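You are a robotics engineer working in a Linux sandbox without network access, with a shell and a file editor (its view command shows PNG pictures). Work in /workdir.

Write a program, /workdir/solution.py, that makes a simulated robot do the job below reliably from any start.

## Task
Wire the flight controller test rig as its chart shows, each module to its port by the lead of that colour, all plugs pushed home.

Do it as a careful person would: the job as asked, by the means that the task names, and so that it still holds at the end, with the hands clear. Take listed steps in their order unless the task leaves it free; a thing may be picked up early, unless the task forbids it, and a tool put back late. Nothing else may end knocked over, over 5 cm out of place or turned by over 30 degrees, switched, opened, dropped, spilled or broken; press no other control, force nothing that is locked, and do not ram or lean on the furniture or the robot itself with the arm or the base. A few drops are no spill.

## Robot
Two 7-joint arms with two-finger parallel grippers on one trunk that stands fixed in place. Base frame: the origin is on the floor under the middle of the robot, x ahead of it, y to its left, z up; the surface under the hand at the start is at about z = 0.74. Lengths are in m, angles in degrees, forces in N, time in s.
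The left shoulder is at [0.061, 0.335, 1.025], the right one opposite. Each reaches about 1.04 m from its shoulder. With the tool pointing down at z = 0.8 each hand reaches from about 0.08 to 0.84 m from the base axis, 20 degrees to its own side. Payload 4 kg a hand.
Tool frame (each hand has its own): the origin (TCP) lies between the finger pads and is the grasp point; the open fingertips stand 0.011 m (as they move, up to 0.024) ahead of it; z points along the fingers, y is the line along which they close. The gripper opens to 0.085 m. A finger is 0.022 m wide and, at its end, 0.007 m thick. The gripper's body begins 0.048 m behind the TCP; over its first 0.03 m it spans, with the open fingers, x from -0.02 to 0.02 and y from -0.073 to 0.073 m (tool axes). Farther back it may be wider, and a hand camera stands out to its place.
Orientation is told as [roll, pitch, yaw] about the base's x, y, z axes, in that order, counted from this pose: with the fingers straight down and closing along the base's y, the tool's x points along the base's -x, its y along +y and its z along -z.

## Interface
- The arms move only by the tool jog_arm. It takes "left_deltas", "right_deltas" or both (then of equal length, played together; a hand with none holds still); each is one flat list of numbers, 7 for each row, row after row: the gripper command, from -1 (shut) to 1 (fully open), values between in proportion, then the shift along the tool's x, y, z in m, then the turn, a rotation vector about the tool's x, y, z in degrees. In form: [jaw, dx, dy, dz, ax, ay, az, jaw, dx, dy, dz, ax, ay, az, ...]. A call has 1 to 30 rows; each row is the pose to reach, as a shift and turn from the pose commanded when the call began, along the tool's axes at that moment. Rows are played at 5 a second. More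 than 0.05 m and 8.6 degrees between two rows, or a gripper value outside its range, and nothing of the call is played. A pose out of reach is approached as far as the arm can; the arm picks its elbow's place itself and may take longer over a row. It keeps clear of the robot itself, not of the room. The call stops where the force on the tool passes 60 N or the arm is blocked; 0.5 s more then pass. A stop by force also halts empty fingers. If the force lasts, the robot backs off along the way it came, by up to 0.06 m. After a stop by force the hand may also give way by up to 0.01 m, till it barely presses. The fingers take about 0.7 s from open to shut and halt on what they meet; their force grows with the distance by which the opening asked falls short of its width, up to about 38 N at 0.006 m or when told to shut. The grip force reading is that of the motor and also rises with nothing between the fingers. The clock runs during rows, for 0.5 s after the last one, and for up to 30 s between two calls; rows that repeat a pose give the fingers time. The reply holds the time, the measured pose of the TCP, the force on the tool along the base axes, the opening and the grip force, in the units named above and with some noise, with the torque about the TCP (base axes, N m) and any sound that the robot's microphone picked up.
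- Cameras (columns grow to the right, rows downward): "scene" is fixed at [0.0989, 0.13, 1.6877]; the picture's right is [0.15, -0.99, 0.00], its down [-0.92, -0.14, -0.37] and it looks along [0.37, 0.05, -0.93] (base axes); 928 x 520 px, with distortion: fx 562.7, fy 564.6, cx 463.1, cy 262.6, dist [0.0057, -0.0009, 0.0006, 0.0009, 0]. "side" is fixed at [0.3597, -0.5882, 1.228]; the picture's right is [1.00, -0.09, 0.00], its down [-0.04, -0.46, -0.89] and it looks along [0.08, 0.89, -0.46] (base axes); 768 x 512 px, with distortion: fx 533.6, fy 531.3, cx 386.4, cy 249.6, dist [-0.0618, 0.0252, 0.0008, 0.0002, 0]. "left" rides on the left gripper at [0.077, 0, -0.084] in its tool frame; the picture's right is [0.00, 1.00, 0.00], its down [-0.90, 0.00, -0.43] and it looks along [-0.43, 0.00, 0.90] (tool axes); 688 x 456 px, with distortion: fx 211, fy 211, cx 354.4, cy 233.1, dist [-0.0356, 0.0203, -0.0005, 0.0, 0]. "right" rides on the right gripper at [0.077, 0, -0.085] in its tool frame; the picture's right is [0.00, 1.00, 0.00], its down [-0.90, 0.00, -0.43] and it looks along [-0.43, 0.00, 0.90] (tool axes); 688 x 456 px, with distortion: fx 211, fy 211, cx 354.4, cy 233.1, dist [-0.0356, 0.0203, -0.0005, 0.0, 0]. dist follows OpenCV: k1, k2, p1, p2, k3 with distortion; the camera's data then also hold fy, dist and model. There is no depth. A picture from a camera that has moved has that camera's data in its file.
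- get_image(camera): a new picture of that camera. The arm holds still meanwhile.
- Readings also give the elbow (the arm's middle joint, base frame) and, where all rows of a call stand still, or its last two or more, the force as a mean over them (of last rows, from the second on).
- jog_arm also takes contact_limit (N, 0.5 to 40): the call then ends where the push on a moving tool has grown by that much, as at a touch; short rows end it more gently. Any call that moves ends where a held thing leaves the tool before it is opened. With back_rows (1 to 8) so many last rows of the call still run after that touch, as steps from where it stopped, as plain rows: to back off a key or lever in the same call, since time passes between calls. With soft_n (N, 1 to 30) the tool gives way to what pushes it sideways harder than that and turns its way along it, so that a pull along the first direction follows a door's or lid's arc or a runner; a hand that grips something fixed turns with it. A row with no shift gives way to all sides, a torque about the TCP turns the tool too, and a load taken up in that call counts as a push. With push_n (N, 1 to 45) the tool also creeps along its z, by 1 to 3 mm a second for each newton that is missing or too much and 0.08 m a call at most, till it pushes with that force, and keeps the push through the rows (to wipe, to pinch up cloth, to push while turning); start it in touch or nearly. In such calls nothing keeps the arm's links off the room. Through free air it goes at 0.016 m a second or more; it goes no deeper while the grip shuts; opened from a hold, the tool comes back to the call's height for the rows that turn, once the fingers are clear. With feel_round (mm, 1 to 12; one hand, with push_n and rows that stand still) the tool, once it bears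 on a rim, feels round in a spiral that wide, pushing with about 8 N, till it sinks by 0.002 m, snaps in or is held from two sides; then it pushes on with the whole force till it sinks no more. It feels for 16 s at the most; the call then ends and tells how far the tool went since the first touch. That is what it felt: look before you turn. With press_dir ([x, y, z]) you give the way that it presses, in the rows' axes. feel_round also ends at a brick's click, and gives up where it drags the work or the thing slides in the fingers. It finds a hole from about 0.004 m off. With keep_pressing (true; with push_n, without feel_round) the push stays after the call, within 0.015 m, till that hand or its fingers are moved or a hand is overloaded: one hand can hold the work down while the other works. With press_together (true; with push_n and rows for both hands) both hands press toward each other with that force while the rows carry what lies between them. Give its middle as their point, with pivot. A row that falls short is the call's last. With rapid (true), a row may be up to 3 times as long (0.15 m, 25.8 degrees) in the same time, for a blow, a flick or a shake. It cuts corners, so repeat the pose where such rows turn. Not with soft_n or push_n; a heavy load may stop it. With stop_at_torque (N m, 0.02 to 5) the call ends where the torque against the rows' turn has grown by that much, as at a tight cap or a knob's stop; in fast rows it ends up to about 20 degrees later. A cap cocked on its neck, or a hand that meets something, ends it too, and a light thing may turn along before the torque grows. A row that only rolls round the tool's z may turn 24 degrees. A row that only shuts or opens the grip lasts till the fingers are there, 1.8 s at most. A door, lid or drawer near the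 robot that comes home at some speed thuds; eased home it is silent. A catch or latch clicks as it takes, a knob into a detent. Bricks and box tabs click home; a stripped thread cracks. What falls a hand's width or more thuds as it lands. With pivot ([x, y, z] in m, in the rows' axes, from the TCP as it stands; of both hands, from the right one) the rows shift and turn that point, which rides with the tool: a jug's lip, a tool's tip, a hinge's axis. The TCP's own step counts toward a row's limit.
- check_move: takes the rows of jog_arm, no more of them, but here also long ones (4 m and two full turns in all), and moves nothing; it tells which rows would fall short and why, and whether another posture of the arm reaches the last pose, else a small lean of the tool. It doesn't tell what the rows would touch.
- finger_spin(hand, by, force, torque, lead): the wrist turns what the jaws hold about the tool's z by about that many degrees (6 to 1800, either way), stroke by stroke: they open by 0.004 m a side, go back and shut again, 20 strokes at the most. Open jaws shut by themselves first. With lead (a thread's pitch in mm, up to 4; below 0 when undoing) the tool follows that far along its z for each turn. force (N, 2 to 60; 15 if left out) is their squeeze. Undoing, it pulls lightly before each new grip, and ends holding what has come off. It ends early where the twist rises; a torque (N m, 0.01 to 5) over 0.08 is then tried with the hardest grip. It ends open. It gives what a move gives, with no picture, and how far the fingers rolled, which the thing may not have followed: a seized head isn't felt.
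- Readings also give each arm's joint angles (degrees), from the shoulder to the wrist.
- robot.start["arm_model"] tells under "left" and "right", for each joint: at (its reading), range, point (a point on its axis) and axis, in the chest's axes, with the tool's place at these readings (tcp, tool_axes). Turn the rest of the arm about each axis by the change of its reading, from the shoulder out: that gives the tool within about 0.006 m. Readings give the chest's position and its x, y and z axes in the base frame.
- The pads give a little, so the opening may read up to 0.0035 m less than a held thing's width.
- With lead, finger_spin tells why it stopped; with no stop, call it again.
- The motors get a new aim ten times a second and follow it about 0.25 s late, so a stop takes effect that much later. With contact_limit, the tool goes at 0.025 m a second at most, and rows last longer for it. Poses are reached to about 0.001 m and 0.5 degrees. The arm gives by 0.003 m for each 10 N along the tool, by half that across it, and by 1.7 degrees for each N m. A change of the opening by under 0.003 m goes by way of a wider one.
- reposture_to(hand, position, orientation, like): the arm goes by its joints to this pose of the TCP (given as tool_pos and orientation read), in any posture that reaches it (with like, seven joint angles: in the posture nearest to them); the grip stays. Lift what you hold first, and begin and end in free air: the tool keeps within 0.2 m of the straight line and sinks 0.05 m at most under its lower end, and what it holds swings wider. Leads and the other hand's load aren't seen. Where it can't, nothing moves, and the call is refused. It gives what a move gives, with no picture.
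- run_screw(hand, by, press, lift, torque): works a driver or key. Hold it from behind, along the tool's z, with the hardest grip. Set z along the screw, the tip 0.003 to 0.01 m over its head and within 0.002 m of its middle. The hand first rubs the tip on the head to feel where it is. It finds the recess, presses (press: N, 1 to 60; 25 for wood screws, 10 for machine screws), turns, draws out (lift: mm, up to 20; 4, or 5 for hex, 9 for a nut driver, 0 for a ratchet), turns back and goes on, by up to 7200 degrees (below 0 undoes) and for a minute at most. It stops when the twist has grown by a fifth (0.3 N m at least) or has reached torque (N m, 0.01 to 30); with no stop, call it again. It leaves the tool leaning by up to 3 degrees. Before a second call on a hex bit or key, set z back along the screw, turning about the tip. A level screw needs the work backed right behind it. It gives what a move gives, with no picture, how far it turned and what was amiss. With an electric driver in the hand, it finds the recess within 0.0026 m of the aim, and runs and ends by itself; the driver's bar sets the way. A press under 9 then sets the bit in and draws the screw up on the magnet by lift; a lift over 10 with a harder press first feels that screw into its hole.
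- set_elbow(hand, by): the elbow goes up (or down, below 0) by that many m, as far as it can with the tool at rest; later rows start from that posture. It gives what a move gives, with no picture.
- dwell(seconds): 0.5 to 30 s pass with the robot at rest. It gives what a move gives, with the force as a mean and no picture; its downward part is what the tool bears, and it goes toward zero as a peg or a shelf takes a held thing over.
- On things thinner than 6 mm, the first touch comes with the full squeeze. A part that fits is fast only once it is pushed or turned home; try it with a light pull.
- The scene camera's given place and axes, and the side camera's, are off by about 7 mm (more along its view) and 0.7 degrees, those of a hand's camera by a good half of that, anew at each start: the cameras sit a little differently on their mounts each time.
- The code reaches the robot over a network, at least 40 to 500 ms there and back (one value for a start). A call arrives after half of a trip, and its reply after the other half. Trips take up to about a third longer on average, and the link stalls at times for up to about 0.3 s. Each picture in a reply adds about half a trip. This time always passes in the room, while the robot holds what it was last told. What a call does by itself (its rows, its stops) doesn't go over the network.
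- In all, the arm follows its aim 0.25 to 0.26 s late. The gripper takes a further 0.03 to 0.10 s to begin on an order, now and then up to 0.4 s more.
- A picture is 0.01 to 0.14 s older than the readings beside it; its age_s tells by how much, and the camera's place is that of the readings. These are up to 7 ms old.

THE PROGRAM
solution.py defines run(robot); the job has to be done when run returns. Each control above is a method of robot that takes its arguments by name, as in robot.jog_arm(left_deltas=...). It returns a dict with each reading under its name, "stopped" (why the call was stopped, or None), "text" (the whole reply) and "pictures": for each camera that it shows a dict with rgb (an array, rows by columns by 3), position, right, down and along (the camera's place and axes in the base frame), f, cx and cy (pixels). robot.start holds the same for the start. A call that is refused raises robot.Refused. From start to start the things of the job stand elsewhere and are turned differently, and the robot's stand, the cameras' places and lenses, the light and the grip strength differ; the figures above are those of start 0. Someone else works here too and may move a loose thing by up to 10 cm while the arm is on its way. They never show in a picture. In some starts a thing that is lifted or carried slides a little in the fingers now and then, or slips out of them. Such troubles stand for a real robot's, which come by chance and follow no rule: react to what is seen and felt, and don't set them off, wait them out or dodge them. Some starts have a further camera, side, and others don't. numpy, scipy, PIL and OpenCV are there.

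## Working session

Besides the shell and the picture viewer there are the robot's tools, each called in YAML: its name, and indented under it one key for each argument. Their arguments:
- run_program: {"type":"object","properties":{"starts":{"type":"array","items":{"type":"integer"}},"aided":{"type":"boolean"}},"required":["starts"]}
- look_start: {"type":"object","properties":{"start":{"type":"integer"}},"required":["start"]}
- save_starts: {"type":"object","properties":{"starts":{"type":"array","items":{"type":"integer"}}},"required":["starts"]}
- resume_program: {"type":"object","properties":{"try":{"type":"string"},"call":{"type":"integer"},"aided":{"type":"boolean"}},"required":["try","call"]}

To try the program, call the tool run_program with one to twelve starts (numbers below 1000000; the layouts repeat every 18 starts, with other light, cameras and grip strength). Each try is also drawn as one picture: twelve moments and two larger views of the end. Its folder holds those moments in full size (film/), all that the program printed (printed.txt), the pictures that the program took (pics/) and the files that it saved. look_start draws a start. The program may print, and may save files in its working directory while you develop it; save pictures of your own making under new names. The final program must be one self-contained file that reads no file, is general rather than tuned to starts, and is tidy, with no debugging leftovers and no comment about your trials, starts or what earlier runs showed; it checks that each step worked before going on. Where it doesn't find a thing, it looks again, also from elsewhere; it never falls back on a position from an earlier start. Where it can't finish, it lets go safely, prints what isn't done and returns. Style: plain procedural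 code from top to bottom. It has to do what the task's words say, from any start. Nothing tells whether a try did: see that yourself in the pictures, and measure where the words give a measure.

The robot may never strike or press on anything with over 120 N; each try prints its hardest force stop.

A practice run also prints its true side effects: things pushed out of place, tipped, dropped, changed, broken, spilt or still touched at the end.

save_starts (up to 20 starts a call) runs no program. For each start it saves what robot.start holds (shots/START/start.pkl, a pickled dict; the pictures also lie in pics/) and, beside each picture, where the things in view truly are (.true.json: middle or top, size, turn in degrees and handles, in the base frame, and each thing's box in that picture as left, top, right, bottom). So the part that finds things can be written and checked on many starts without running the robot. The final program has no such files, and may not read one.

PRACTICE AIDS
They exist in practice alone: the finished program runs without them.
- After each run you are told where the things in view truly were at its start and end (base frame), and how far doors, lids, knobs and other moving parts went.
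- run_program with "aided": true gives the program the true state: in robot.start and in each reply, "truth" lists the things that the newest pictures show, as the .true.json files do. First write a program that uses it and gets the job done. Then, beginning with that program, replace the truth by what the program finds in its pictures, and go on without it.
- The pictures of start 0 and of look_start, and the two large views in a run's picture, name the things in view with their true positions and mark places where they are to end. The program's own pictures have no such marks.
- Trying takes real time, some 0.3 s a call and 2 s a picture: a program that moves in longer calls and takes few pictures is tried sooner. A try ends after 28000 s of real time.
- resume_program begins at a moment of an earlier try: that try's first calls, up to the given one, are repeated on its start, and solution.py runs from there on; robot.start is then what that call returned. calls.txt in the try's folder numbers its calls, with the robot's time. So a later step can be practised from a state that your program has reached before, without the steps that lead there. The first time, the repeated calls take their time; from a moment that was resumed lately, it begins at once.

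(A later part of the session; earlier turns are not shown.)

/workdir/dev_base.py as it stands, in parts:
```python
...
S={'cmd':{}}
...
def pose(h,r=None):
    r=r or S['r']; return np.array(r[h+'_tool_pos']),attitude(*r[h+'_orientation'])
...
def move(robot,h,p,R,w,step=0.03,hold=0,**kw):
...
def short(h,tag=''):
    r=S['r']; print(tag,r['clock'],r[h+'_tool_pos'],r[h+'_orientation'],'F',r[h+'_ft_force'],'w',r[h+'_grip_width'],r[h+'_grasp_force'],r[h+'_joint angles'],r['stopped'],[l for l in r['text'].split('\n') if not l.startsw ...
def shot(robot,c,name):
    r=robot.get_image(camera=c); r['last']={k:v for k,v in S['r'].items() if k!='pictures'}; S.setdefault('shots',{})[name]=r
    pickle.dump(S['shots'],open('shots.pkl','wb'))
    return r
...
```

View /workdir/tmp/z.png

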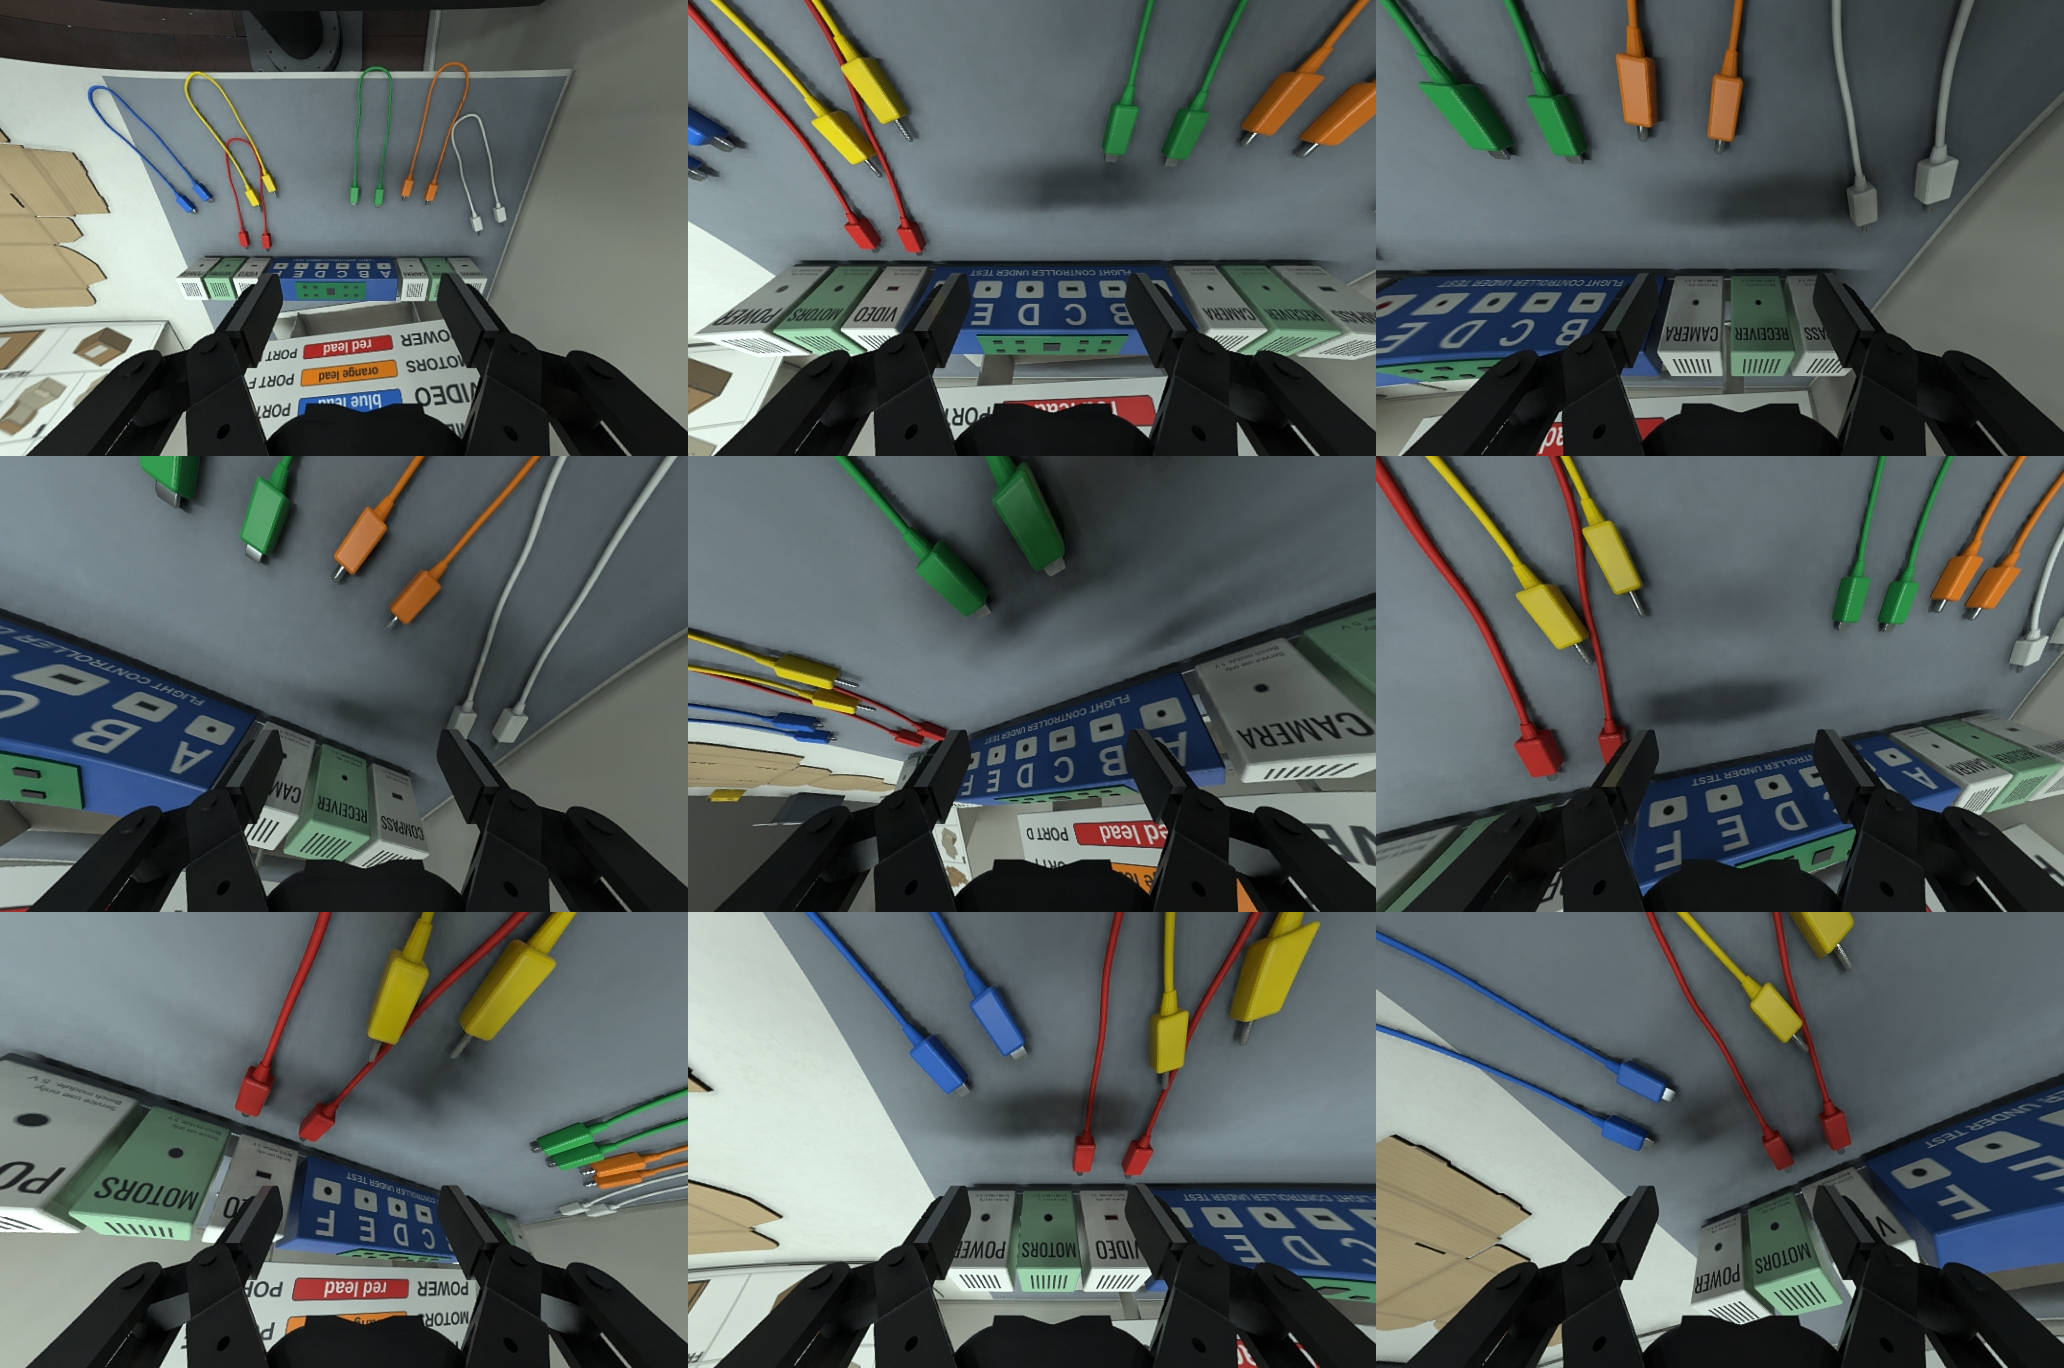

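```bash
cd /workdir; mkdir -p src; cat > src/a_head.py <<'E'
"""Wires the flight controller test rig: each module to its port by the lead that the chart names."""
import cv2
import numpy as np
from scipy.optimize import least_squares
from scipy.spatial.transform import Rotation

# The chart: lead colour -> (module, port).
CHART = {"green": ("COMPASS", "C"), "yellow": ("RECEIVER", "A"), "white": ("CAMERA", "E"),
         "blue": ("VIDEO", "B"), "orange": ("MOTORS", "F"), "red": ("POWER", "D")}
LEAD_KIND = {"green": "usb", "blue": "usb", "yellow": "jack", "white": "jack", "orange": "barrel", "red": "barrel"}

# The rig's frame: origin on the table under the middle of its face, x into it, y to the left, z up.
SOCKETS = {"COMPASS": (0.245, "usb"), "RECEIVER": (0.195, "jack"), "CAMERA": (0.145, "jack"),
           "A": (0.095, "jack"), "B": (0.057, "usb"), "C": (0.019, "usb"),
           "D": (-0.019, "barrel"), "E": (-0.057, "jack"), "F": (-0.095, "barrel"),
           "VIDEO": (-0.145, "usb"), "MOTORS": (-0.195, "barrel"), "POWER": (-0.245, "barrel")}
SOCKET_HEIGHT = 0.036
SOCKET_MOUTH = {"usb": (0.0102, 0.0043), "jack": (0.0051, 0.0051), "barrel": (0.0071, 0.0071)}
RIG_HEIGHT, RIG_DEPTH, RIG_HALF = 0.076, 0.044, 0.267
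TABLE_Z = 0.74

DOWN = np.diag([-1.0, 1.0, -1.0])
UP = np.array([0.0, 0.0, 1.0])


E
cat > src/b_camera.py <<'E'
# ---------------------------------------------------------------- geometry and cameras

def attitude(roll, pitch, yaw):
    """The tool's axes (columns) for an orientation as the robot tells it."""
    return Rotation.from_euler("xyz", [roll, pitch, yaw], degrees=True).as_matrix() @ DOWN


def turn_z(angle):
    return Rotation.from_euler("z", angle, degrees=True).as_matrix()


def wrap(angle):
    return (np.asarray(angle) + 180.0) % 360.0 - 180.0


def make_view(picture, mount=np.zeros(6)):
    """A picture with its camera's place and axes, corrected by the mount's shift and turn."""
    axes = np.array([picture["right"], picture["down"], picture["along"]], float).T
    return {"rgb": picture["rgb"], "origin": np.array(picture["position"], float) + axes @ mount[:3],
            "axes": axes @ Rotation.from_rotvec(mount[3:]).as_matrix(),
            "f": np.array([picture["f"], picture.get("fy", picture["f"])], float),
            "c": np.array([picture["cx"], picture["cy"]], float),
            "dist": np.array(picture.get("dist", np.zeros(5)), float)}


def project(view, points):
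    """Pixels of points in the base frame; those far outside the lens's field go far off the picture."""
    cam = (np.asarray(points, float) - view["origin"]) @ view["axes"]
    depth = np.maximum(cam[..., 2], 1e-6)
    x, y = cam[..., 0] / depth, cam[..., 1] / depth
    k1, k2, p1, p2, k3 = view["dist"]
    r2 = x * x + y * y
    gain = 1 + r2 * (k1 + r2 * (k2 + r2 * k3))
    flat = np.stack([x * gain + 2 * p1 * x * y + p2 * (r2 + 2 * x * x),
                     y * gain + p1 * (r2 + 2 * y * y) + 2 * p2 * x * y], -1)
    return np.where((r2 < 4.5)[..., None], flat * view["f"] + view["c"], -1000.0)


def sample(image, pixels):
    """Picture values at a two-dimensional array of pixels, zero outside the picture."""
    pixels = pixels.astype(np.float32)
    return cv2.remap(image, pixels[..., 0], pixels[..., 1], cv2.INTER_LINEAR)


def plane_grid(centre, col_axis, row_axis, half_cols, half_rows, step):
    """Points of a rectangular patch about a centre, as rows by columns by 3."""
    cols = np.arange(-round(half_cols / step), round(half_cols / step) + 1) * step
    rows = np.arange(-round(half_rows / step), round(half_rows / step) + 1) * step
    return centre + cols[None, :, None] * np.asarray(col_axis) + rows[:, None, None] * np.asarray(row_axis)


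def from_rig(rig, points):
    """Base frame from the rig's frame; rig is x, y, z and yaw."""
    return np.asarray(points, float) @ turn_z(rig[3]).T + rig[:3]


def to_rig(rig, points):
    return (np.asarray(points, float) - rig[:3]) @ turn_z(rig[3])


E
cat > src/c_rig.py <<'E'
# ---------------------------------------------------------------- finding the rig

def rig_features(rgb):
    """Blueness, greenness and brightness, which tell the rig's parts from the mat."""
    r, g, b = np.moveaxis(rgb.astype(np.float32), -1, 0)
    total = r + g + b + 30
    return np.dstack([2 * (b - r) / total, 3 * (g - (r + b) / 2) / total, total / 700])


def rig_template(step):
    """The rig's top with a margin of mat, rows along the rig's x and columns along its y."""
    grid = plane_grid(np.zeros(3), [0, 1, 0], [1, 0, 0], RIG_HALF + 0.01, RIG_DEPTH / 2, step)
    x, y = np.abs(grid[..., 0]), np.abs(grid[..., 1])
    picture = np.full(grid.shape, (95, 100, 108), np.uint8)
    picture[y < 0.114] = (50, 80, 150)
    picture[(y < 0.062) & (x < 0.016)] = (40, 115, 70)
    for middle, colour in ((0.145, (175, 175, 172)), (0.195, (120, 165, 125)), (0.245, (175, 175, 172))):
        picture[np.abs(y - middle) < 0.021] = colour
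    return rig_features(picture)


def find_rig(view):
    """The rig's rough place from its top in one picture, and how well that matched."""
    step, best = 0.003, (-1.0, None)
    template = rig_template(step)
    for yaw in np.arange(-21.0, 21.1, 1.5):
        axes = turn_z(yaw)
        grid = plane_grid(np.array([0.6, 0.15, TABLE_Z + RIG_HEIGHT]), axes[:, 1], axes[:, 0], 0.7, 0.33, step)
        flat = rig_features(sample(view["rgb"], project(view, grid)))
        _, score, _, (col, row) = cv2.minMaxLoc(cv2.matchTemplate(flat, template, cv2.TM_CCOEFF_NORMED))
        if score > best[0]:
            middle = grid[row + template.shape[0] // 2, col + template.shape[1] // 2] - axes[:, 0] * RIG_DEPTH / 2
            best = (score, np.array([middle[0], middle[1], TABLE_Z, yaw]))
    return best


def socket_point(rig, name):
    return from_rig(rig, [0.0, SOCKETS[name][0], SOCKET_HEIGHT])


def find_socket(view, rig, name, reach):
    """The pixel of a socket's dark mouth within reach of where it is expected, or None."""
    step, axes, kind = 0.00025, turn_z(rig[3]), SOCKETS[name][1]
    width, height = SOCKET_MOUTH[kind]
    centre = socket_point(rig, name)
    corners = project(view, centre + np.array([np.zeros(3), axes[:, 1] * 0.001, UP * 0.001]))
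    per_mm = np.linalg.svd(corners[1:] - corners[0], compute_uv=False)[1]
    if per_mm < 0.45:
        return None
    local = plane_grid(np.zeros(3), [0, 1, 0], [0, 0, 1], width / 2 + 0.0035, height / 2 + 0.0035, step)
    across, upward = np.abs(local[..., 1]) / (width / 2), np.abs(local[..., 2]) / (height / 2)
    mouth = np.maximum(across, upward) < 1 if kind == "usb" else np.hypot(across, upward) < 1
    template = cv2.GaussianBlur(1 - mouth.astype(np.float32), (0, 0), 0.0005 / per_mm / step)
    grid = plane_grid(centre, axes[:, 1], UP, width / 2 + 0.0035 + reach, height / 2 + 0.0035 + reach, step)
    patch = sample(view["rgb"][..., 1].astype(np.float32), project(view, grid))
    match = cv2.matchTemplate(patch, template, cv2.TM_CCOEFF_NORMED)
    _, score, _, (col, row) = cv2.minMaxLoc(match)
    if score < 0.85 or not (0 < row < match.shape[0] - 1 and 0 < col < match.shape[1] - 1):
        return None
    window = np.s_[row:row + template.shape[0], col:col + template.shape[1]]
    rim = np.median(patch[window][template > 0.95])
    if rim < 25:
        return None
    near = cv2.dilate(mouth.astype(np.uint8), np.ones((13, 13), np.uint8))
    dark = np.clip((0.85 - patch[window] / rim) / 0.3, 0, 1) * near
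    if dark.sum() < 0.4 * mouth.sum():
        return None
    return project(view, np.tensordot(dark, grid[window], 2) / dark.sum())


def fit_rig(pictures, rig, mount):
    """Fits the rig's place and the camera's mount to the sockets seen in pictures from several sides.

    Returns both, the number of sockets that agree, and their mean miss in pixels."""
    state, miss = np.r_[rig, mount], np.array([9.0])
    for reach, scale in ((0.012, 2.0), (0.006, 0.5), (0.003, 0.2)):
        seen = []
        for picture in pictures:
            view = make_view(picture, state[4:])
            found = {name: find_socket(view, state[:4], name, reach) for name in SOCKETS}
            found = {name: pixel for name, pixel in found.items() if pixel is not None}
            if found:
                points = [[0.0, SOCKETS[name][0], SOCKET_HEIGHT] for name in found]
                seen.append((picture, np.array(points), np.array(list(found.values()))))
        if not seen:
            return rig, mount, 0, 9.0

        def misfit(s):
            parts = [project(make_view(picture, s[4:]), from_rig(s[:4], points)) - pixels
                     for picture, points, pixels in seen]
            return np.r_[np.vstack(parts).ravel(), s[4:7] * 30, s[7:] * 15, (s[2] - TABLE_Z) * 30]

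        units = np.r_[[0.001] * 3, 0.2, [0.001] * 3, [0.005] * 3]
        state = least_squares(misfit, state, x_scale=units, loss="soft_l1", f_scale=scale).x
        fit = least_squares(misfit, state, x_scale=units, loss="cauchy", f_scale=scale)
        state, miss = fit.x, np.linalg.norm(fit.fun[:-7].reshape(-1, 2), axis=1)
    good = miss < 0.7
    return state[:4], state[4:], int(good.sum()), float(miss[good].mean()) if good.any() else 9.0


E
cat > t3.py <<'E'
import pickle,time,glob
exec(''.join(open(f).read() for f in ['src/a_head.py','src/b_camera.py','src/c_rig.py']))
np.set_printoptions(precision=4,suppress=True,linewidth=200)
d=pickle.load(open('runs/003_start0/shots.pkl','rb'))
t=time.time()
sc,rig=find_rig(make_view(d['ov']['pictures']['left'])); print(sc,rig,time.time()-t)
pics=[d[f'b{i}']['pictures']['left'] for i in range(8)]
d2=pickle.load(open('runs/002_start0/shots.pkl','rb'))
for sel in (pics,pics[:4],pics[4:],pics[::2],pics[1::2],[d2[f'b{i}']['pictures']['left'] for i in range(7)]):
    t=time.time(); r,m,n,e=fit_rig(sel,rig,np.zeros(6)); print(r,m[:3]*1000,np.degrees(m[3:]),n,e,time.time()-t)
r,m,n,e=fit_rig(pics,rig,np.zeros(6))
np.save('tmp/cal0.npy',np.r_[r,m])
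for p in pics:
    v=make_view(p,m)
    print({k:np.round(u-project(v,socket_point(r,k)),2).tolist() for k in SOCKETS if (u:=find_socket(v,r,k,0.003)) is not None})
v=make_view(pics[0],m)
out=[sample(v['rgb'],project(v,plane_grid(from_rig(r,[0.022,0,z]),[0,-1,0],[-1,0,0],0.3,0.04,0.0004))) for z in (0.074,0.076,0.078)]
v=make_view(d['ov']['pictures']['left'],m)
out+=[sample(v['rgb'],project(v,plane_grid(from_rig(r,[0.022,0,z]),[0,-1,0],[-1,0,0],0.3,0.04,0.0004))) for z in (0.076,)]
cv2.imwrite('tmp/z.png',np.vstack(out)[...,::-1])
for s in range(18):
    st=pickle.load(open(f'shots/{s}/start.pkl','rb'))
    print(s,[(c,round(a,2),b[[0,1,3]].round(3).tolist()) for c,p in st['pictures'].items() for a,b in [find_rig(make_view(p))]])
E
python3 t3.py
```

```text
0.6729075312614441 [0.551 0.159 0.74  0.   ] 1.7315809726715088
[ 0.5475  0.155   0.7397 -0.0119] [-1.7379 -1.307   6.4242] [-0.3059 -0.4196  0.2124] 48 0.16405789137513926 1.4580426216125488
[0.5475 0.1553 0.7402 0.0227] [-1.5661 -1.0974  6.0704] [-0.3237 -0.3969  0.1867] 27 0.10353572153914167 0.8997828960418701
[0.5473 0.155  0.7399 0.1267] [-1.74   -0.8479  6.262 ] [-0.2382 -0.3967  0.136 ] 21 0.14838971430245718 0.8556749820709229
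[0.5477 0.1557 0.74   0.0264] [-1.1368 -0.7022  6.2743] [-0.2385 -0.4121  0.1932] 26 0.11957762594097539 0.8148815631866455
[ 0.5477  0.1549  0.7397 -0.0352] [-1.9177 -1.0099  6.4035] [-0.2478 -0.3872  0.1893] 22 0.09160200489535587 0.7984514236450195
[0.5472 0.1468 0.7399 0.026 ] [-10.0368  -0.5745   5.8236] [ 0.0103 -0.3954  0.1906] 39 0.1787537304518564 1.6670284271240234
{'COMPASS': [0.07, 0.01], 'RECEIVER': [-0.1, -0.03], 'CAMERA': [-0.06, 0.0], 'B': [0.04, -0.03], 'C': [0.0, -0.02], 'D': [0.03, -0.03], 'E': [-0.03, -0.05], 'VIDEO': [0.23, 0.01], 'MOTORS': [0.17, 0.02], 'POWER': [0.33, -0.04]}
{'RECEIVER': [0.05, 0.01], 'CAMERA': [-0.11, 0.01], 'B': [-0.15, 0.01], 'C': [-0.1, 0.05], 'D': [-0.15, -0.03], 'E': [-0.21, 0.03]}
{'COMPASS': [0.12, 0.23], 'RECEIVER': [0.04, 0.11], 'A': [-0.08, 0.06], 'B': [-0.02, 0.05], 'C': [0.05, 0.07]}
{'CAMERA': [0.01, 0.16], 'A': [0.01, 0.12], 'B': [0.09, 0.11], 'C': [0.04, 0.07], 'D': [-0.01, -0.01], 'E': [-0.03, 0.02]}
{'CAMERA': [-0.01, -0.45], 'A': [0.04, -0.42], 'D': [0.03, -0.35], 'E': [-0.03, -0.34], 'F': [0.02, -0.28]}
{'C': [-0.21, 0.04], 'D': [-0.16, -0.08], 'E': [-0.22, -0.12], 'F': [-0.2, -0.14], 'VIDEO': [-0.23, -0.27], 'MOTORS': [0.08, -0.35]}
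{'C': [0.1, -0.01], 'D': [0.13, -0.04], 'E': [0.02, -0.03], 'VIDEO': [0.25, 0.03], 'MOTORS': [0.11, 0.01], 'POWER': [0.17, -0.03]}
{'E': [-0.32, 0.08], 'F': [-0.11, 0.05], 'MOTORS': [0.03, -0.03], 'POWER': [0.03, 0.05]}
0 [('scene', 0.75, [0.545, 0.158, 1.5]), ('right', 0.82, [0.551, 0.152, 1.5]), ('left', 0.86, [0.551, 0.159, 0.0]), ('side', 0.87, [0.551, 0.15, 0.0])]
1 [('scene', 0.7, [0.544, 0.206, 1.5]), ('right', 0.86, [0.548, 0.204, 0.0]), ('left', 0.72, [0.544, 0.211, -1.5]), ('side', 0.87, [0.542, 0.198, 0.0])]
2 [('scene', 0.86, [0.599, 0.156, 0.0]), ('right', 0.65, [0.599, 0.153, 1.5]), ('left', 0.75, [0.593, 0.153, 0.0]), ('side', 0.8, [0.611, 0.168, 0.0])]
3 [('scene', 0.87, [0.554, 0.267, 0.0]), ('right', 0.7, [0.557, 0.256, -1.5]), ('left', 0.85, [0.542, 0.257, 1.5]), ('side', 0.77, [0.563, 0.282, 0.0])]
4 [('scene', 0.82, [0.554, 0.153, 0.0]), ('right', 0.85, [0.548, 0.149, 1.5]), ('left', 0.64, [0.551, 0.151, -1.5]), ('side', 0.81, [0.563, 0.167, 1.5])]
5 [('scene', 0.84, [0.612, 0.243, 1.5]), ('right', 0.66, [0.602, 0.252, 1.5]), ('left', 0.57, [0.59, 0.252, -1.5]), ('side', 0.86, [0.599, 0.258, 0.0])]
6 [('scene', 0.85, [0.635, 0.16, 1.5]), ('right', 0.31, [0.893, -0.104, 10.5]), ('left', 0.55, [0.659, 0.151, -1.5]), ('side', 0.85, [0.656, 0.141, 0.0])]
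7 [('scene', 0.82, [0.662, 0.165, 0.0]), ('right', 0.6, [0.662, 0.153, 3.0]), ('left', 0.68, [0.653, 0.153, 0.0]), ('side', 0.81, [0.659, 0.156, 0.0])]
8 [('scene', 0.84, [0.665, 0.156, 0.0]), ('right', 0.58, [0.647, 0.154, 1.5]), ('left', 0.68, [0.647, 0.165, 0.0]), ('side', 0.83, [0.652, 0.122, -1.5])]
9 [('scene', 0.67, [0.557, 0.15, 0.0]), ('right', 0.7, [0.545, 0.152, 1.5]), ('left', 0.62, [0.548, 0.151, -1.5]), ('side', 0.84, [0.548, 0.159, 0.0])]
10 [('scene', 0.68, [0.488, 0.15, 0.0]), ('right', 0.86, [0.497, 0.153, 1.5]), ('left', 0.63, [0.5, 0.159, -1.5]), ('side', 0.86, [0.506, 0.15, 0.0])]
11 [('scene', 0.82, [0.653, 0.141, 0.0]), ('right', 0.54, [0.629, 0.152, 3.0]), ('left', 0.57, [0.647, 0.154, -3.0]), ('side', 0.79, [0.629, 0.114, 0.0])]
12 [('scene', 0.82, [0.644, 0.231, 0.0]), ('right', 0.6, [0.638, 0.247, 1.5]), ('left', 0.75, [0.647, 0.255, 0.0]), ('side', 0.83, [0.635, 0.24, 0.0])]
13 [('scene', 0.36, [0.412, -0.009, -21.0]), ('right', 0.75, [0.494, 0.15, 1.5]), ('left', 0.67, [0.497, 0.156, -1.5]), ('side', 0.81, [0.497, 0.126, 0.0])]
14 [('scene', 0.79, [0.491, 0.255, 1.5]), ('right', 0.73, [0.497, 0.255, -1.5]), ('left', 0.86, [0.503, 0.253, 1.5]), ('side', 0.86, [0.506, 0.258, 0.0])]
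15 [('scene', 0.84, [0.647, 0.135, 0.0]), ('right', 0.58, [0.638, 0.152, 3.0]), ('left', 0.86, [0.659, 0.164, 1.5]), ('side', 0.86, [0.644, 0.153, 0.0])]
16 [('scene', 0.86, [0.593, 0.258, 1.5]), ('right', 0.6, [0.59, 0.258, 3.0]), ('left', 0.62, [0.593, 0.267, 0.0]), ('side', 0.86, [0.611, 0.249, 0.0])]
17 [('scene', 0.7, [0.509, 0.153, 0.0]), ('right', 0.8, [0.5, 0.15, -1.5]), ('left', 0.61, [0.503, 0.153, -1.5]), ('side', 0.82, [0.494, 0.126, 0.0])]
```

View /workdir/tmp/z.png

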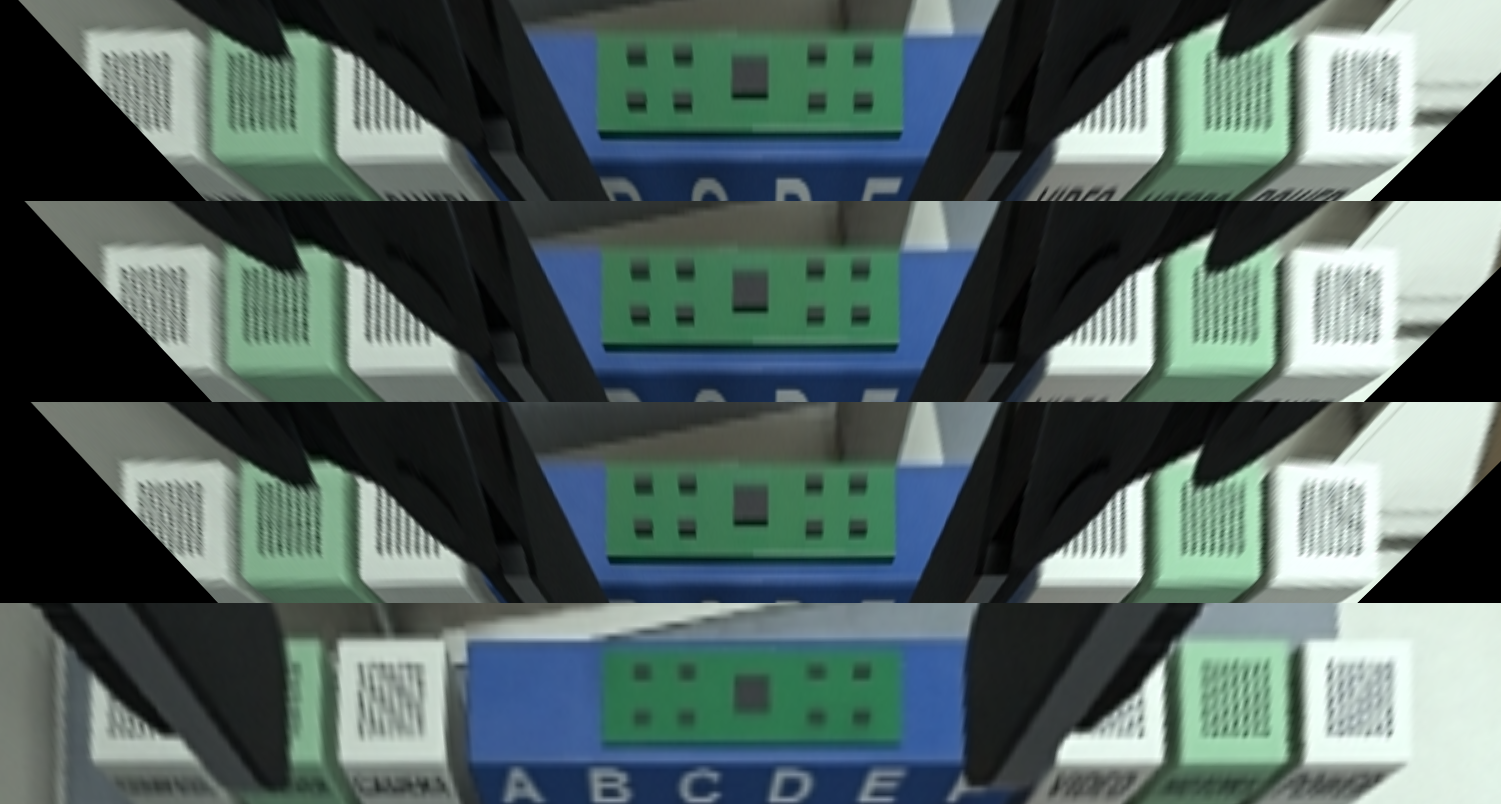

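```bash
cd /workdir; sed -i 's/RIG_HEIGHT, RIG_DEPTH, RIG_HALF = 0.076, 0.044, 0.267/RIG_HEIGHT, RIG_DEPTH, RIG_HALF = 0.074, 0.05, 0.266/' src/a_head.py; cat >> dev_base.py <<'E'
def settle(robot,h,p,R,w,tol=0.0003,n=4):
    for i in range(n):
        q,Q=pose(h); e=np.array(p)-q; a=Rot.from_matrix(R@Q.T)
        if np.linalg.norm(e)<tol and np.degrees(a.magnitude())<0.25: break
        c,C=S['cmd'].get(h) or (q,Q)
        move(robot,h,c+e,a.as_matrix()@C,w,hold=1); short(h,'  settle')
    S['cmd'][h]=(np.array(p,float),R)
E
cat dev_base.py - > solution.py <<'E'
def run(robot):
    S['r']=robot.start; h='left'
    hd=-4; R=attitude(0,-15,hd); u=np.array([np.cos(np.radians(hd)),np.sin(np.radians(hd)),0])
    g=np.array([0.423,0.238,0.768])+u*(0.001-0.007)
    move(robot,h,g+[0,0,0.03],R,0.026,hold=1); short(h,'above'); settle(robot,h,g+[0,0,0.03],R,0.026)
    shot(robot,h,'above')
    move(robot,h,g,R,0.026,step=0.01,hold=1); short(h,'down'); settle(robot,h,g,R,0.026)
    shot(robot,h,'down')
    move(robot,h,g,R,0.0,hold=2); short(h,'shut')
    zg=pose(h)[0][2]
    shot(robot,h,'shut')
    move(robot,h,g+[0,0,0.03],R,0.0,step=0.01); short(h,'lift')
    R=attitude(0,-15,0)
    home=np.array([0.5475-0.021,0.155+0.019,zg+0.036-0.0065])
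    pre=home-[0.012,0,0]
    move(robot,h,pre,R,0.0,step=0.015,hold=1); short(h,'pre'); settle(robot,h,pre,R,0.0)
    shot(robot,h,'pre'); shot(robot,'side','pre_side')
    for d in np.arange(0.002,0.0201,0.001):
        move(robot,h,pre+[d,0,0],R,0.0,hold=2); short(h,f'{d:.3f}')
        if abs(S['r']['left_ft_force'][0])>30: break
    shot(robot,h,'in'); shot(robot,'side','in_side')
E
```

```text
(no output)
```

resume_program:
  try: "003_start0"
  call: 39
  aided: true

```text
start 0: the program ran to its end; ended at 103 s after 43 calls; force stops 0; side effects: wr green lead a is still touched; picture: runs/004_start0/film.png
truly, at the start (base frame, m): green lead middle [0.319, 0.224, 0.742]; green plug middle [0.423, 0.238, 0.746], turned -94.0 degrees; green plug middle [0.421, 0.196, 0.746], turned -94.0 degrees; yellow lead middle [0.318, 0.0, 0.743]; yellow plug middle [0.404, 0.055, 0.746], turned -73.0 degrees; yellow plug middle [0.429, 0.023, 0.747], turned -72.0 degrees; white lead middle [0.371, 0.393, 0.742]; white plug middle [0.459, 0.457, 0.746], turned -65.0 degrees; white plug middle [0.477, 0.419, 0.746], turned -65.0 degrees; blue lead middle [0.337, -0.135, 0.742]; blue plug middle [0.416, -0.066, 0.746], turned -60.0 degrees; blue plug middle [0.437, -0.102, 0.746], turned -60.0 degrees; orange lead middle [0.311, 0.323, 0.742]; orange plug middle [0.418, 0.326, 0.746], turned -100.0 degrees; orange plug middle [0.41, 0.284, 0.746], turned -100.0 degrees; red lead middle [0.405, 0.012, 0.742]
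truly, at the end (base frame, m): green lead middle [0.423, 0.171, 0.751]; green plug middle [0.533, 0.174, 0.776], turned -90.0 degrees; green plug middle [0.513, 0.161, 0.746], turned -77.0 degrees; yellow lead middle [0.318, 0.0, 0.743]; yellow plug middle [0.404, 0.055, 0.746], turned -73.0 degrees; yellow plug middle [0.429, 0.023, 0.747], turned -72.0 degrees; white lead middle [0.371, 0.393, 0.742]; white plug middle [0.459, 0.457, 0.746], turned -65.0 degrees; white plug middle [0.477, 0.419, 0.746], turned -65.0 degrees; blue lead middle [0.337, -0.135, 0.742]; blue plug middle [0.416, -0.066, 0.746], turned -60.0 degrees; blue plug middle [0.437, -0.102, 0.746], turned -60.0 degrees; orange lead middle [0.311, 0.323, 0.742]; orange plug middle [0.418, 0.326, 0.746], turned -100.0 degrees; orange plug middle [0.41, 0.284, 0.746], turned -100.0 degrees; red lead middle [0.405, 0.012, 0.742]
 [190.0, -220.0]"]
0.009 89.4 [0.5213, 0.1735, 0.7975] [0.1, -15.0, 0.2] F [-4.6, 0.0, 2.5] w 0.014 37.9 [62.0, 51.6, 63.1, 113.7, 109.8, -42.6, 39.6] None ["left joints allow a turn about the tool's z of: [190.0, -220.0]"]
0.010 90.6 [0.5216, 0.1735, 0.7976] [0.2, -14.8, 0.2] F [-5.8, 0.0, 0.8] w 0.014 38.0 [61.9, 51.7, 63.2, 113.4, 110.2, -43.0, 39.1] None ["left joints allow a turn about the tool's z of: [190.0, -220.0]"]
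0.011 91.8 [0.5227, 0.1733, 0.7975] [0.1, -14.8, 0.3] F [-7.8, -1.0, 3.5] w 0.014 37.5 [61.8, 51.8, 63.1, 113.3, 110.2, -43.0, 39.1] None ["left joints allow a turn about the tool's z of: [190.0, -220.0]"]
0.012 93.0 [0.523, 0.1733, 0.7975] [0.2, -14.8, 0.3] F [-8.1, 1.0, 5.3] w 0.014 37.9 [61.8, 51.9, 63.2, 113.2, 110.4, -43.1, 38.8] None ["left joints allow a turn about the tool's z of: [190.0, -220.0]"]
0.013 94.2 [0.5234, 0.1735, 0.7975] [0.2, -14.7, 0.3] F [-9.2, 1.7, 6.0] w 0.014 38.0 [61.7, 51.9, 63.2, 113.0, 110.6, -43.2, 38.7] None ["left joints allow a turn about the tool's z of: [190.0, -220.0]"]
0.014 95.4 [0.5237, 0.1737, 0.7975] [0.2, -14.7, 0.3] F [-10.5, 0.6, 4.6] w 0.014 37.7 [61.7, 52.0, 63.2, 112.9, 110.6, -43.3, 38.6] None ["left joints allow a turn about the tool's z of: [190.0, -220.0]"]
0.015 96.6 [0.526, 0.1737, 0.7975] [0.3, -14.8, 0.3] F [-8.0, 1.4, 4.0] w 0.014 37.6 [61.5, 52.2, 63.2, 112.5, 110.7, -43.4, 38.4] None ["left joints allow a turn about the tool's z of: [190.0, -220.0]", 'heard: snap']
0.016 97.8 [0.5269, 0.1735, 0.7975] [0.4, -14.7, 0.3] F [-9.7, 1.9, 5.4] w 0.014 38.1 [61.4, 52.2, 63.2, 112.3, 110.9, -43.5, 38.2] None ["left joints allow a turn about the tool's z of: [190.0, -220.0]"]
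0.017 99.0 [0.5269, 0.1736, 0.7975] [0.3, -14.6, 0.2] F [-10.6, 0.4, 5.6] w 0.014 37.9 [61.3, 52.2, 63.1, 112.3, 110.9, -43.6, 38.4] None ["left joints allow a turn about the tool's z of: [190.0, -220.0]"]
0.018 100.1 [0.5269, 0.1736, 0.7976] [0.3, -14.5, 0.2] F [-12.7, 0.8, 6.6] w 0.014 37.2 [61.2, 52.2, 63.1, 112.2, 111.0, -43.7, 38.4] None ["left joints allow a turn about the tool's z of: [190.0, -220.0]"]
0.019 101.3 [0.527, 0.1736, 0.7976] [0.2, -14.4, 0.1] F [-14.9, 1.0, 6.5] w 0.014 38.3 [61.1, 52.2, 63.1, 112.1, 111.1, -43.8, 38.3] None ["left joints allow a turn about the tool's z of: [190.0, -220.0]"]
0.020 102.5 [0.527, 0.1736, 0.7976] [0.2, -14.4, 0.1] F [-16.8, -0.2, 7.0] w 0.014 37.5 [61.1, 52.2, 63.1, 112.0, 111.2, -44.0, 38.2] None ["left joints allow a turn about the tool's z of: [190.0, -220.0]"]
```

```bash
cd /workdir; cat $(ls -d runs/* | tail -1)/printed.txt | sed 's/"left joints allow[^"]*"//'
```

```text
above 60.5 [0.4168, 0.2367, 0.7994] [0.0, -15.0, -3.9] F [-0.5, -0.5, -0.9] w 0.026 0.2 [61.4, 41.6, 63.7, 136.2, 95.6, -35.1, 71.4] None []
  settle 61.5 [0.4166, 0.24, 0.798] [0.0, -15.0, -4.0] F [-0.1, 0.1, 0.1] w 0.026 0.1 [60.7, 41.8, 63.5, 136.4, 94.9, -35.2, 72.7] None []
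  settle 62.5 [0.4171, 0.2391, 0.798] [0.0, -15.0, -4.0] F [-0.3, -0.3, 0.7] w 0.026 0.1 [60.9, 41.8, 63.5, 136.3, 95.0, -35.1, 72.4] None []
  settle 63.5 [0.417, 0.2391, 0.798] [0.0, -15.0, -4.0] F [-0.2, 0.0, 0.9] w 0.026 0.2 [60.9, 41.8, 63.5, 136.3, 95.0, -35.1, 72.4] None []
  settle 64.5 [0.417, 0.238, 0.7979] [0.0, -15.0, -4.0] F [1.6, 0.3, 0.3] w 0.026 0.1 [61.0, 41.8, 63.4, 136.2, 95.1, -35.1, 72.1] None []
down 66.2 [0.4166, 0.2393, 0.7666] [0.0, -15.0, -3.9] F [-0.1, 0.2, 1.6] w 0.026 0.0 [57.7, 47.3, 59.3, 137.4, 83.2, -36.6, 82.0] None []
  settle 67.2 [0.4166, 0.2378, 0.768] [0.0, -15.0, -4.0] F [-0.3, 0.5, -0.5] w 0.026 0.1 [58.0, 46.9, 59.3, 137.3, 83.8, -36.3, 81.3] None []
  settle 68.2 [0.4168, 0.2378, 0.7692] [0.0, -15.1, -4.0] F [0.1, 0.7, 0.7] w 0.026 0.0 [58.0, 46.7, 59.4, 137.3, 84.2, -36.2, 81.0] None []
  settle 69.2 [0.4176, 0.238, 0.7681] [0.0, -15.0, -4.0] F [0.0, 0.7, 0.1] w 0.026 0.0 [57.8, 46.9, 59.3, 137.1, 84.0, -36.3, 81.1] None []
  settle 70.1 [0.4172, 0.2391, 0.7683] [0.0, -15.0, -3.9] F [-0.3, 0.6, 0.5] w 0.026 0.2 [57.7, 46.9, 59.3, 137.2, 83.9, -36.4, 81.4] None []
shut 71.9 [0.4172, 0.2391, 0.7683] [0.0, -15.0, -4.5] F [0.5, -0.2, -1.2] w 0.014 37.8 [57.5, 46.9, 59.3, 137.2, 83.8, -36.5, 82.1] None []
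lift 73.4 [0.4166, 0.2396, 0.7973] [0.0, -15.0, -4.4] F [1.2, -1.3, -1.0] w 0.014 38.1 [60.2, 41.5, 62.7, 136.4, 94.6, -34.7, 73.4] None []
pre 75.8 [0.5142, 0.1736, 0.7993] [0.0, -15.1, -0.5] F [0.4, -0.6, 0.6] w 0.014 37.7 [62.3, 50.4, 62.6, 115.2, 109.6, -41.5, 41.1] None []
  settle 76.7 [0.5145, 0.1739, 0.7969] [0.2, -15.1, 0.3] F [0.2, 0.4, -0.5] w 0.014 37.9 [62.8, 51.4, 63.3, 115.1, 109.1, -42.1, 40.2] None []
  settle 77.7 [0.5145, 0.1741, 0.7979] [0.2, -15.1, -0.2] F [0.4, 0.7, -0.3] w 0.014 37.8 [62.7, 51.1, 63.3, 115.1, 109.2, -42.1, 40.7] None []
  settle 78.7 [0.5146, 0.1741, 0.7978] [-0.4, -14.7, -0.1] F [-0.2, -0.3, -0.2] w 0.014 37.7 [62.0, 51.0, 63.0, 114.9, 109.3, -42.7, 41.0] None []
  settle 79.7 [0.5145, 0.1741, 0.7978] [0.2, -15.1, 0.3] F [0.4, 0.1, -0.4] w 0.014 38.3 [62.8, 51.2, 63.4, 115.0, 109.3, -42.1, 40.1] None []
0.002 81.1 [0.5167, 0.1741, 0.797] [0.2, -15.1, 0.3] F [0.6, 0.1, -0.2] w 0.014 38.2 [62.5, 51.4, 63.2, 114.7, 109.3, -42.1, 40.0] None []
0.003 82.3 [0.5177, 0.1741, 0.7979] [0.2, -15.1, 0.3] F [0.9, 0.5, -0.1] w 0.014 38.3 [62.5, 51.4, 63.3, 114.5, 109.5, -42.3, 39.9] None []
0.004 83.5 [0.5186, 0.1736, 0.7966] [0.2, -15.1, 0.3] F [0.1, 0.3, 0.0] w 0.014 37.8 [62.4, 51.6, 63.2, 114.3, 109.4, -42.3, 39.8] None []
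0.005 84.7 [0.5187, 0.1736, 0.7967] [0.2, -15.1, 0.3] F [0.0, 0.1, 0.0] w 0.014 37.6 [62.3, 51.6, 63.2, 114.3, 109.4, -42.3, 39.8] None []
0.006 85.9 [0.5199, 0.1729, 0.7975] [0.2, -15.1, 0.3] F [-0.1, 0.7, 0.7] w 0.014 38.1 [62.4, 51.6, 63.3, 114.0, 109.7, -42.4, 39.4] None []
0.007 87.1 [0.5204, 0.1728, 0.7974] [0.2, -15.2, 0.3] F [-1.6, -0.6, 1.9] w 0.014 38.1 [62.3, 51.6, 63.2, 114.0, 109.6, -42.4, 39.5] None []
0.008 88.3 [0.5207, 0.1726, 0.7974] [0.2, -15.0, 0.3] F [-2.1, -0.6, 0.6] w 0.014 37.9 [62.2, 51.7, 63.2, 113.8, 109.9, -42.6, 39.3] None []
0.009 89.4 [0.5213, 0.1735, 0.7975] [0.1, -15.0, 0.2] F [-4.6, 0.0, 2.5] w 0.014 37.9 [62.0, 51.6, 63.1, 113.7, 109.8, -42.6, 39.6] None []
0.010 90.6 [0.5216, 0.1735, 0.7976] [0.2, -14.8, 0.2] F [-5.8, 0.0, 0.8] w 0.014 38.0 [61.9, 51.7, 63.2, 113.4, 110.2, -43.0, 39.1] None []
0.011 91.8 [0.5227, 0.1733, 0.7975] [0.1, -14.8, 0.3] F [-7.8, -1.0, 3.5] w 0.014 37.5 [61.8, 51.8, 63.1, 113.3, 110.2, -43.0, 39.1] None []
0.012 93.0 [0.523, 0.1733, 0.7975] [0.2, -14.8, 0.3] F [-8.1, 1.0, 5.3] w 0.014 37.9 [61.8, 51.9, 63.2, 113.2, 110.4, -43.1, 38.8] None []
0.013 94.2 [0.5234, 0.1735, 0.7975] [0.2, -14.7, 0.3] F [-9.2, 1.7, 6.0] w 0.014 38.0 [61.7, 51.9, 63.2, 113.0, 110.6, -43.2, 38.7] None []
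0.014 95.4 [0.5237, 0.1737, 0.7975] [0.2, -14.7, 0.3] F [-10.5, 0.6, 4.6] w 0.014 37.7 [61.7, 52.0, 63.2, 112.9, 110.6, -43.3, 38.6] None []
0.015 96.6 [0.526, 0.1737, 0.7975] [0.3, -14.8, 0.3] F [-8.0, 1.4, 4.0] w 0.014 37.6 [61.5, 52.2, 63.2, 112.5, 110.7, -43.4, 38.4] None [, 'heard: snap']
0.016 97.8 [0.5269, 0.1735, 0.7975] [0.4, -14.7, 0.3] F [-9.7, 1.9, 5.4] w 0.014 38.1 [61.4, 52.2, 63.2, 112.3, 110.9, -43.5, 38.2] None []
0.017 99.0 [0.5269, 0.1736, 0.7975] [0.3, -14.6, 0.2] F [-10.6, 0.4, 5.6] w 0.014 37.9 [61.3, 52.2, 63.1, 112.3, 110.9, -43.6, 38.4] None []
0.018 100.1 [0.5269, 0.1736, 0.7976] [0.3, -14.5, 0.2] F [-12.7, 0.8, 6.6] w 0.014 37.2 [61.2, 52.2, 63.1, 112.2, 111.0, -43.7, 38.4] None []
0.019 101.3 [0.527, 0.1736, 0.7976] [0.2, -14.4, 0.1] F [-14.9, 1.0, 6.5] w 0.014 38.3 [61.1, 52.2, 63.1, 112.1, 111.1, -43.8, 38.3] None []
0.020 102.5 [0.527, 0.1736, 0.7976] [0.2, -14.4, 0.1] F [-16.8, -0.2, 7.0] w 0.014 37.5 [61.1, 52.2, 63.1, 112.0, 111.2, -44.0, 38.2] None []
```

```bash
cd /workdir; python3 -c "
import pickle,cv2,numpy as np
d=pickle.load(open('runs/004_start0/shots.pkl','rb'))
ims=[list(d[k]['pictures'].values())[0]['rgb'][...,::-1] for k in ('above','down','shut','pre','in')]
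ims.append(cv2.resize(d['in_side']['pictures']['side']['rgb'][170:398,230:574,::-1],(688,456),interpolation=cv2.INTER_CUBIC))
z=[cv2.resize(i[190:342,230:459],(688,456),interpolation=cv2.INTER_CUBIC) for i in ims[2:5]]
cv2.imwrite('tmp/z.png',np.vstack([np.hstack(ims[i:i+3]) for i in (0,3)]+[np.hstack(z)]))
"
```

```text
(no output)
```

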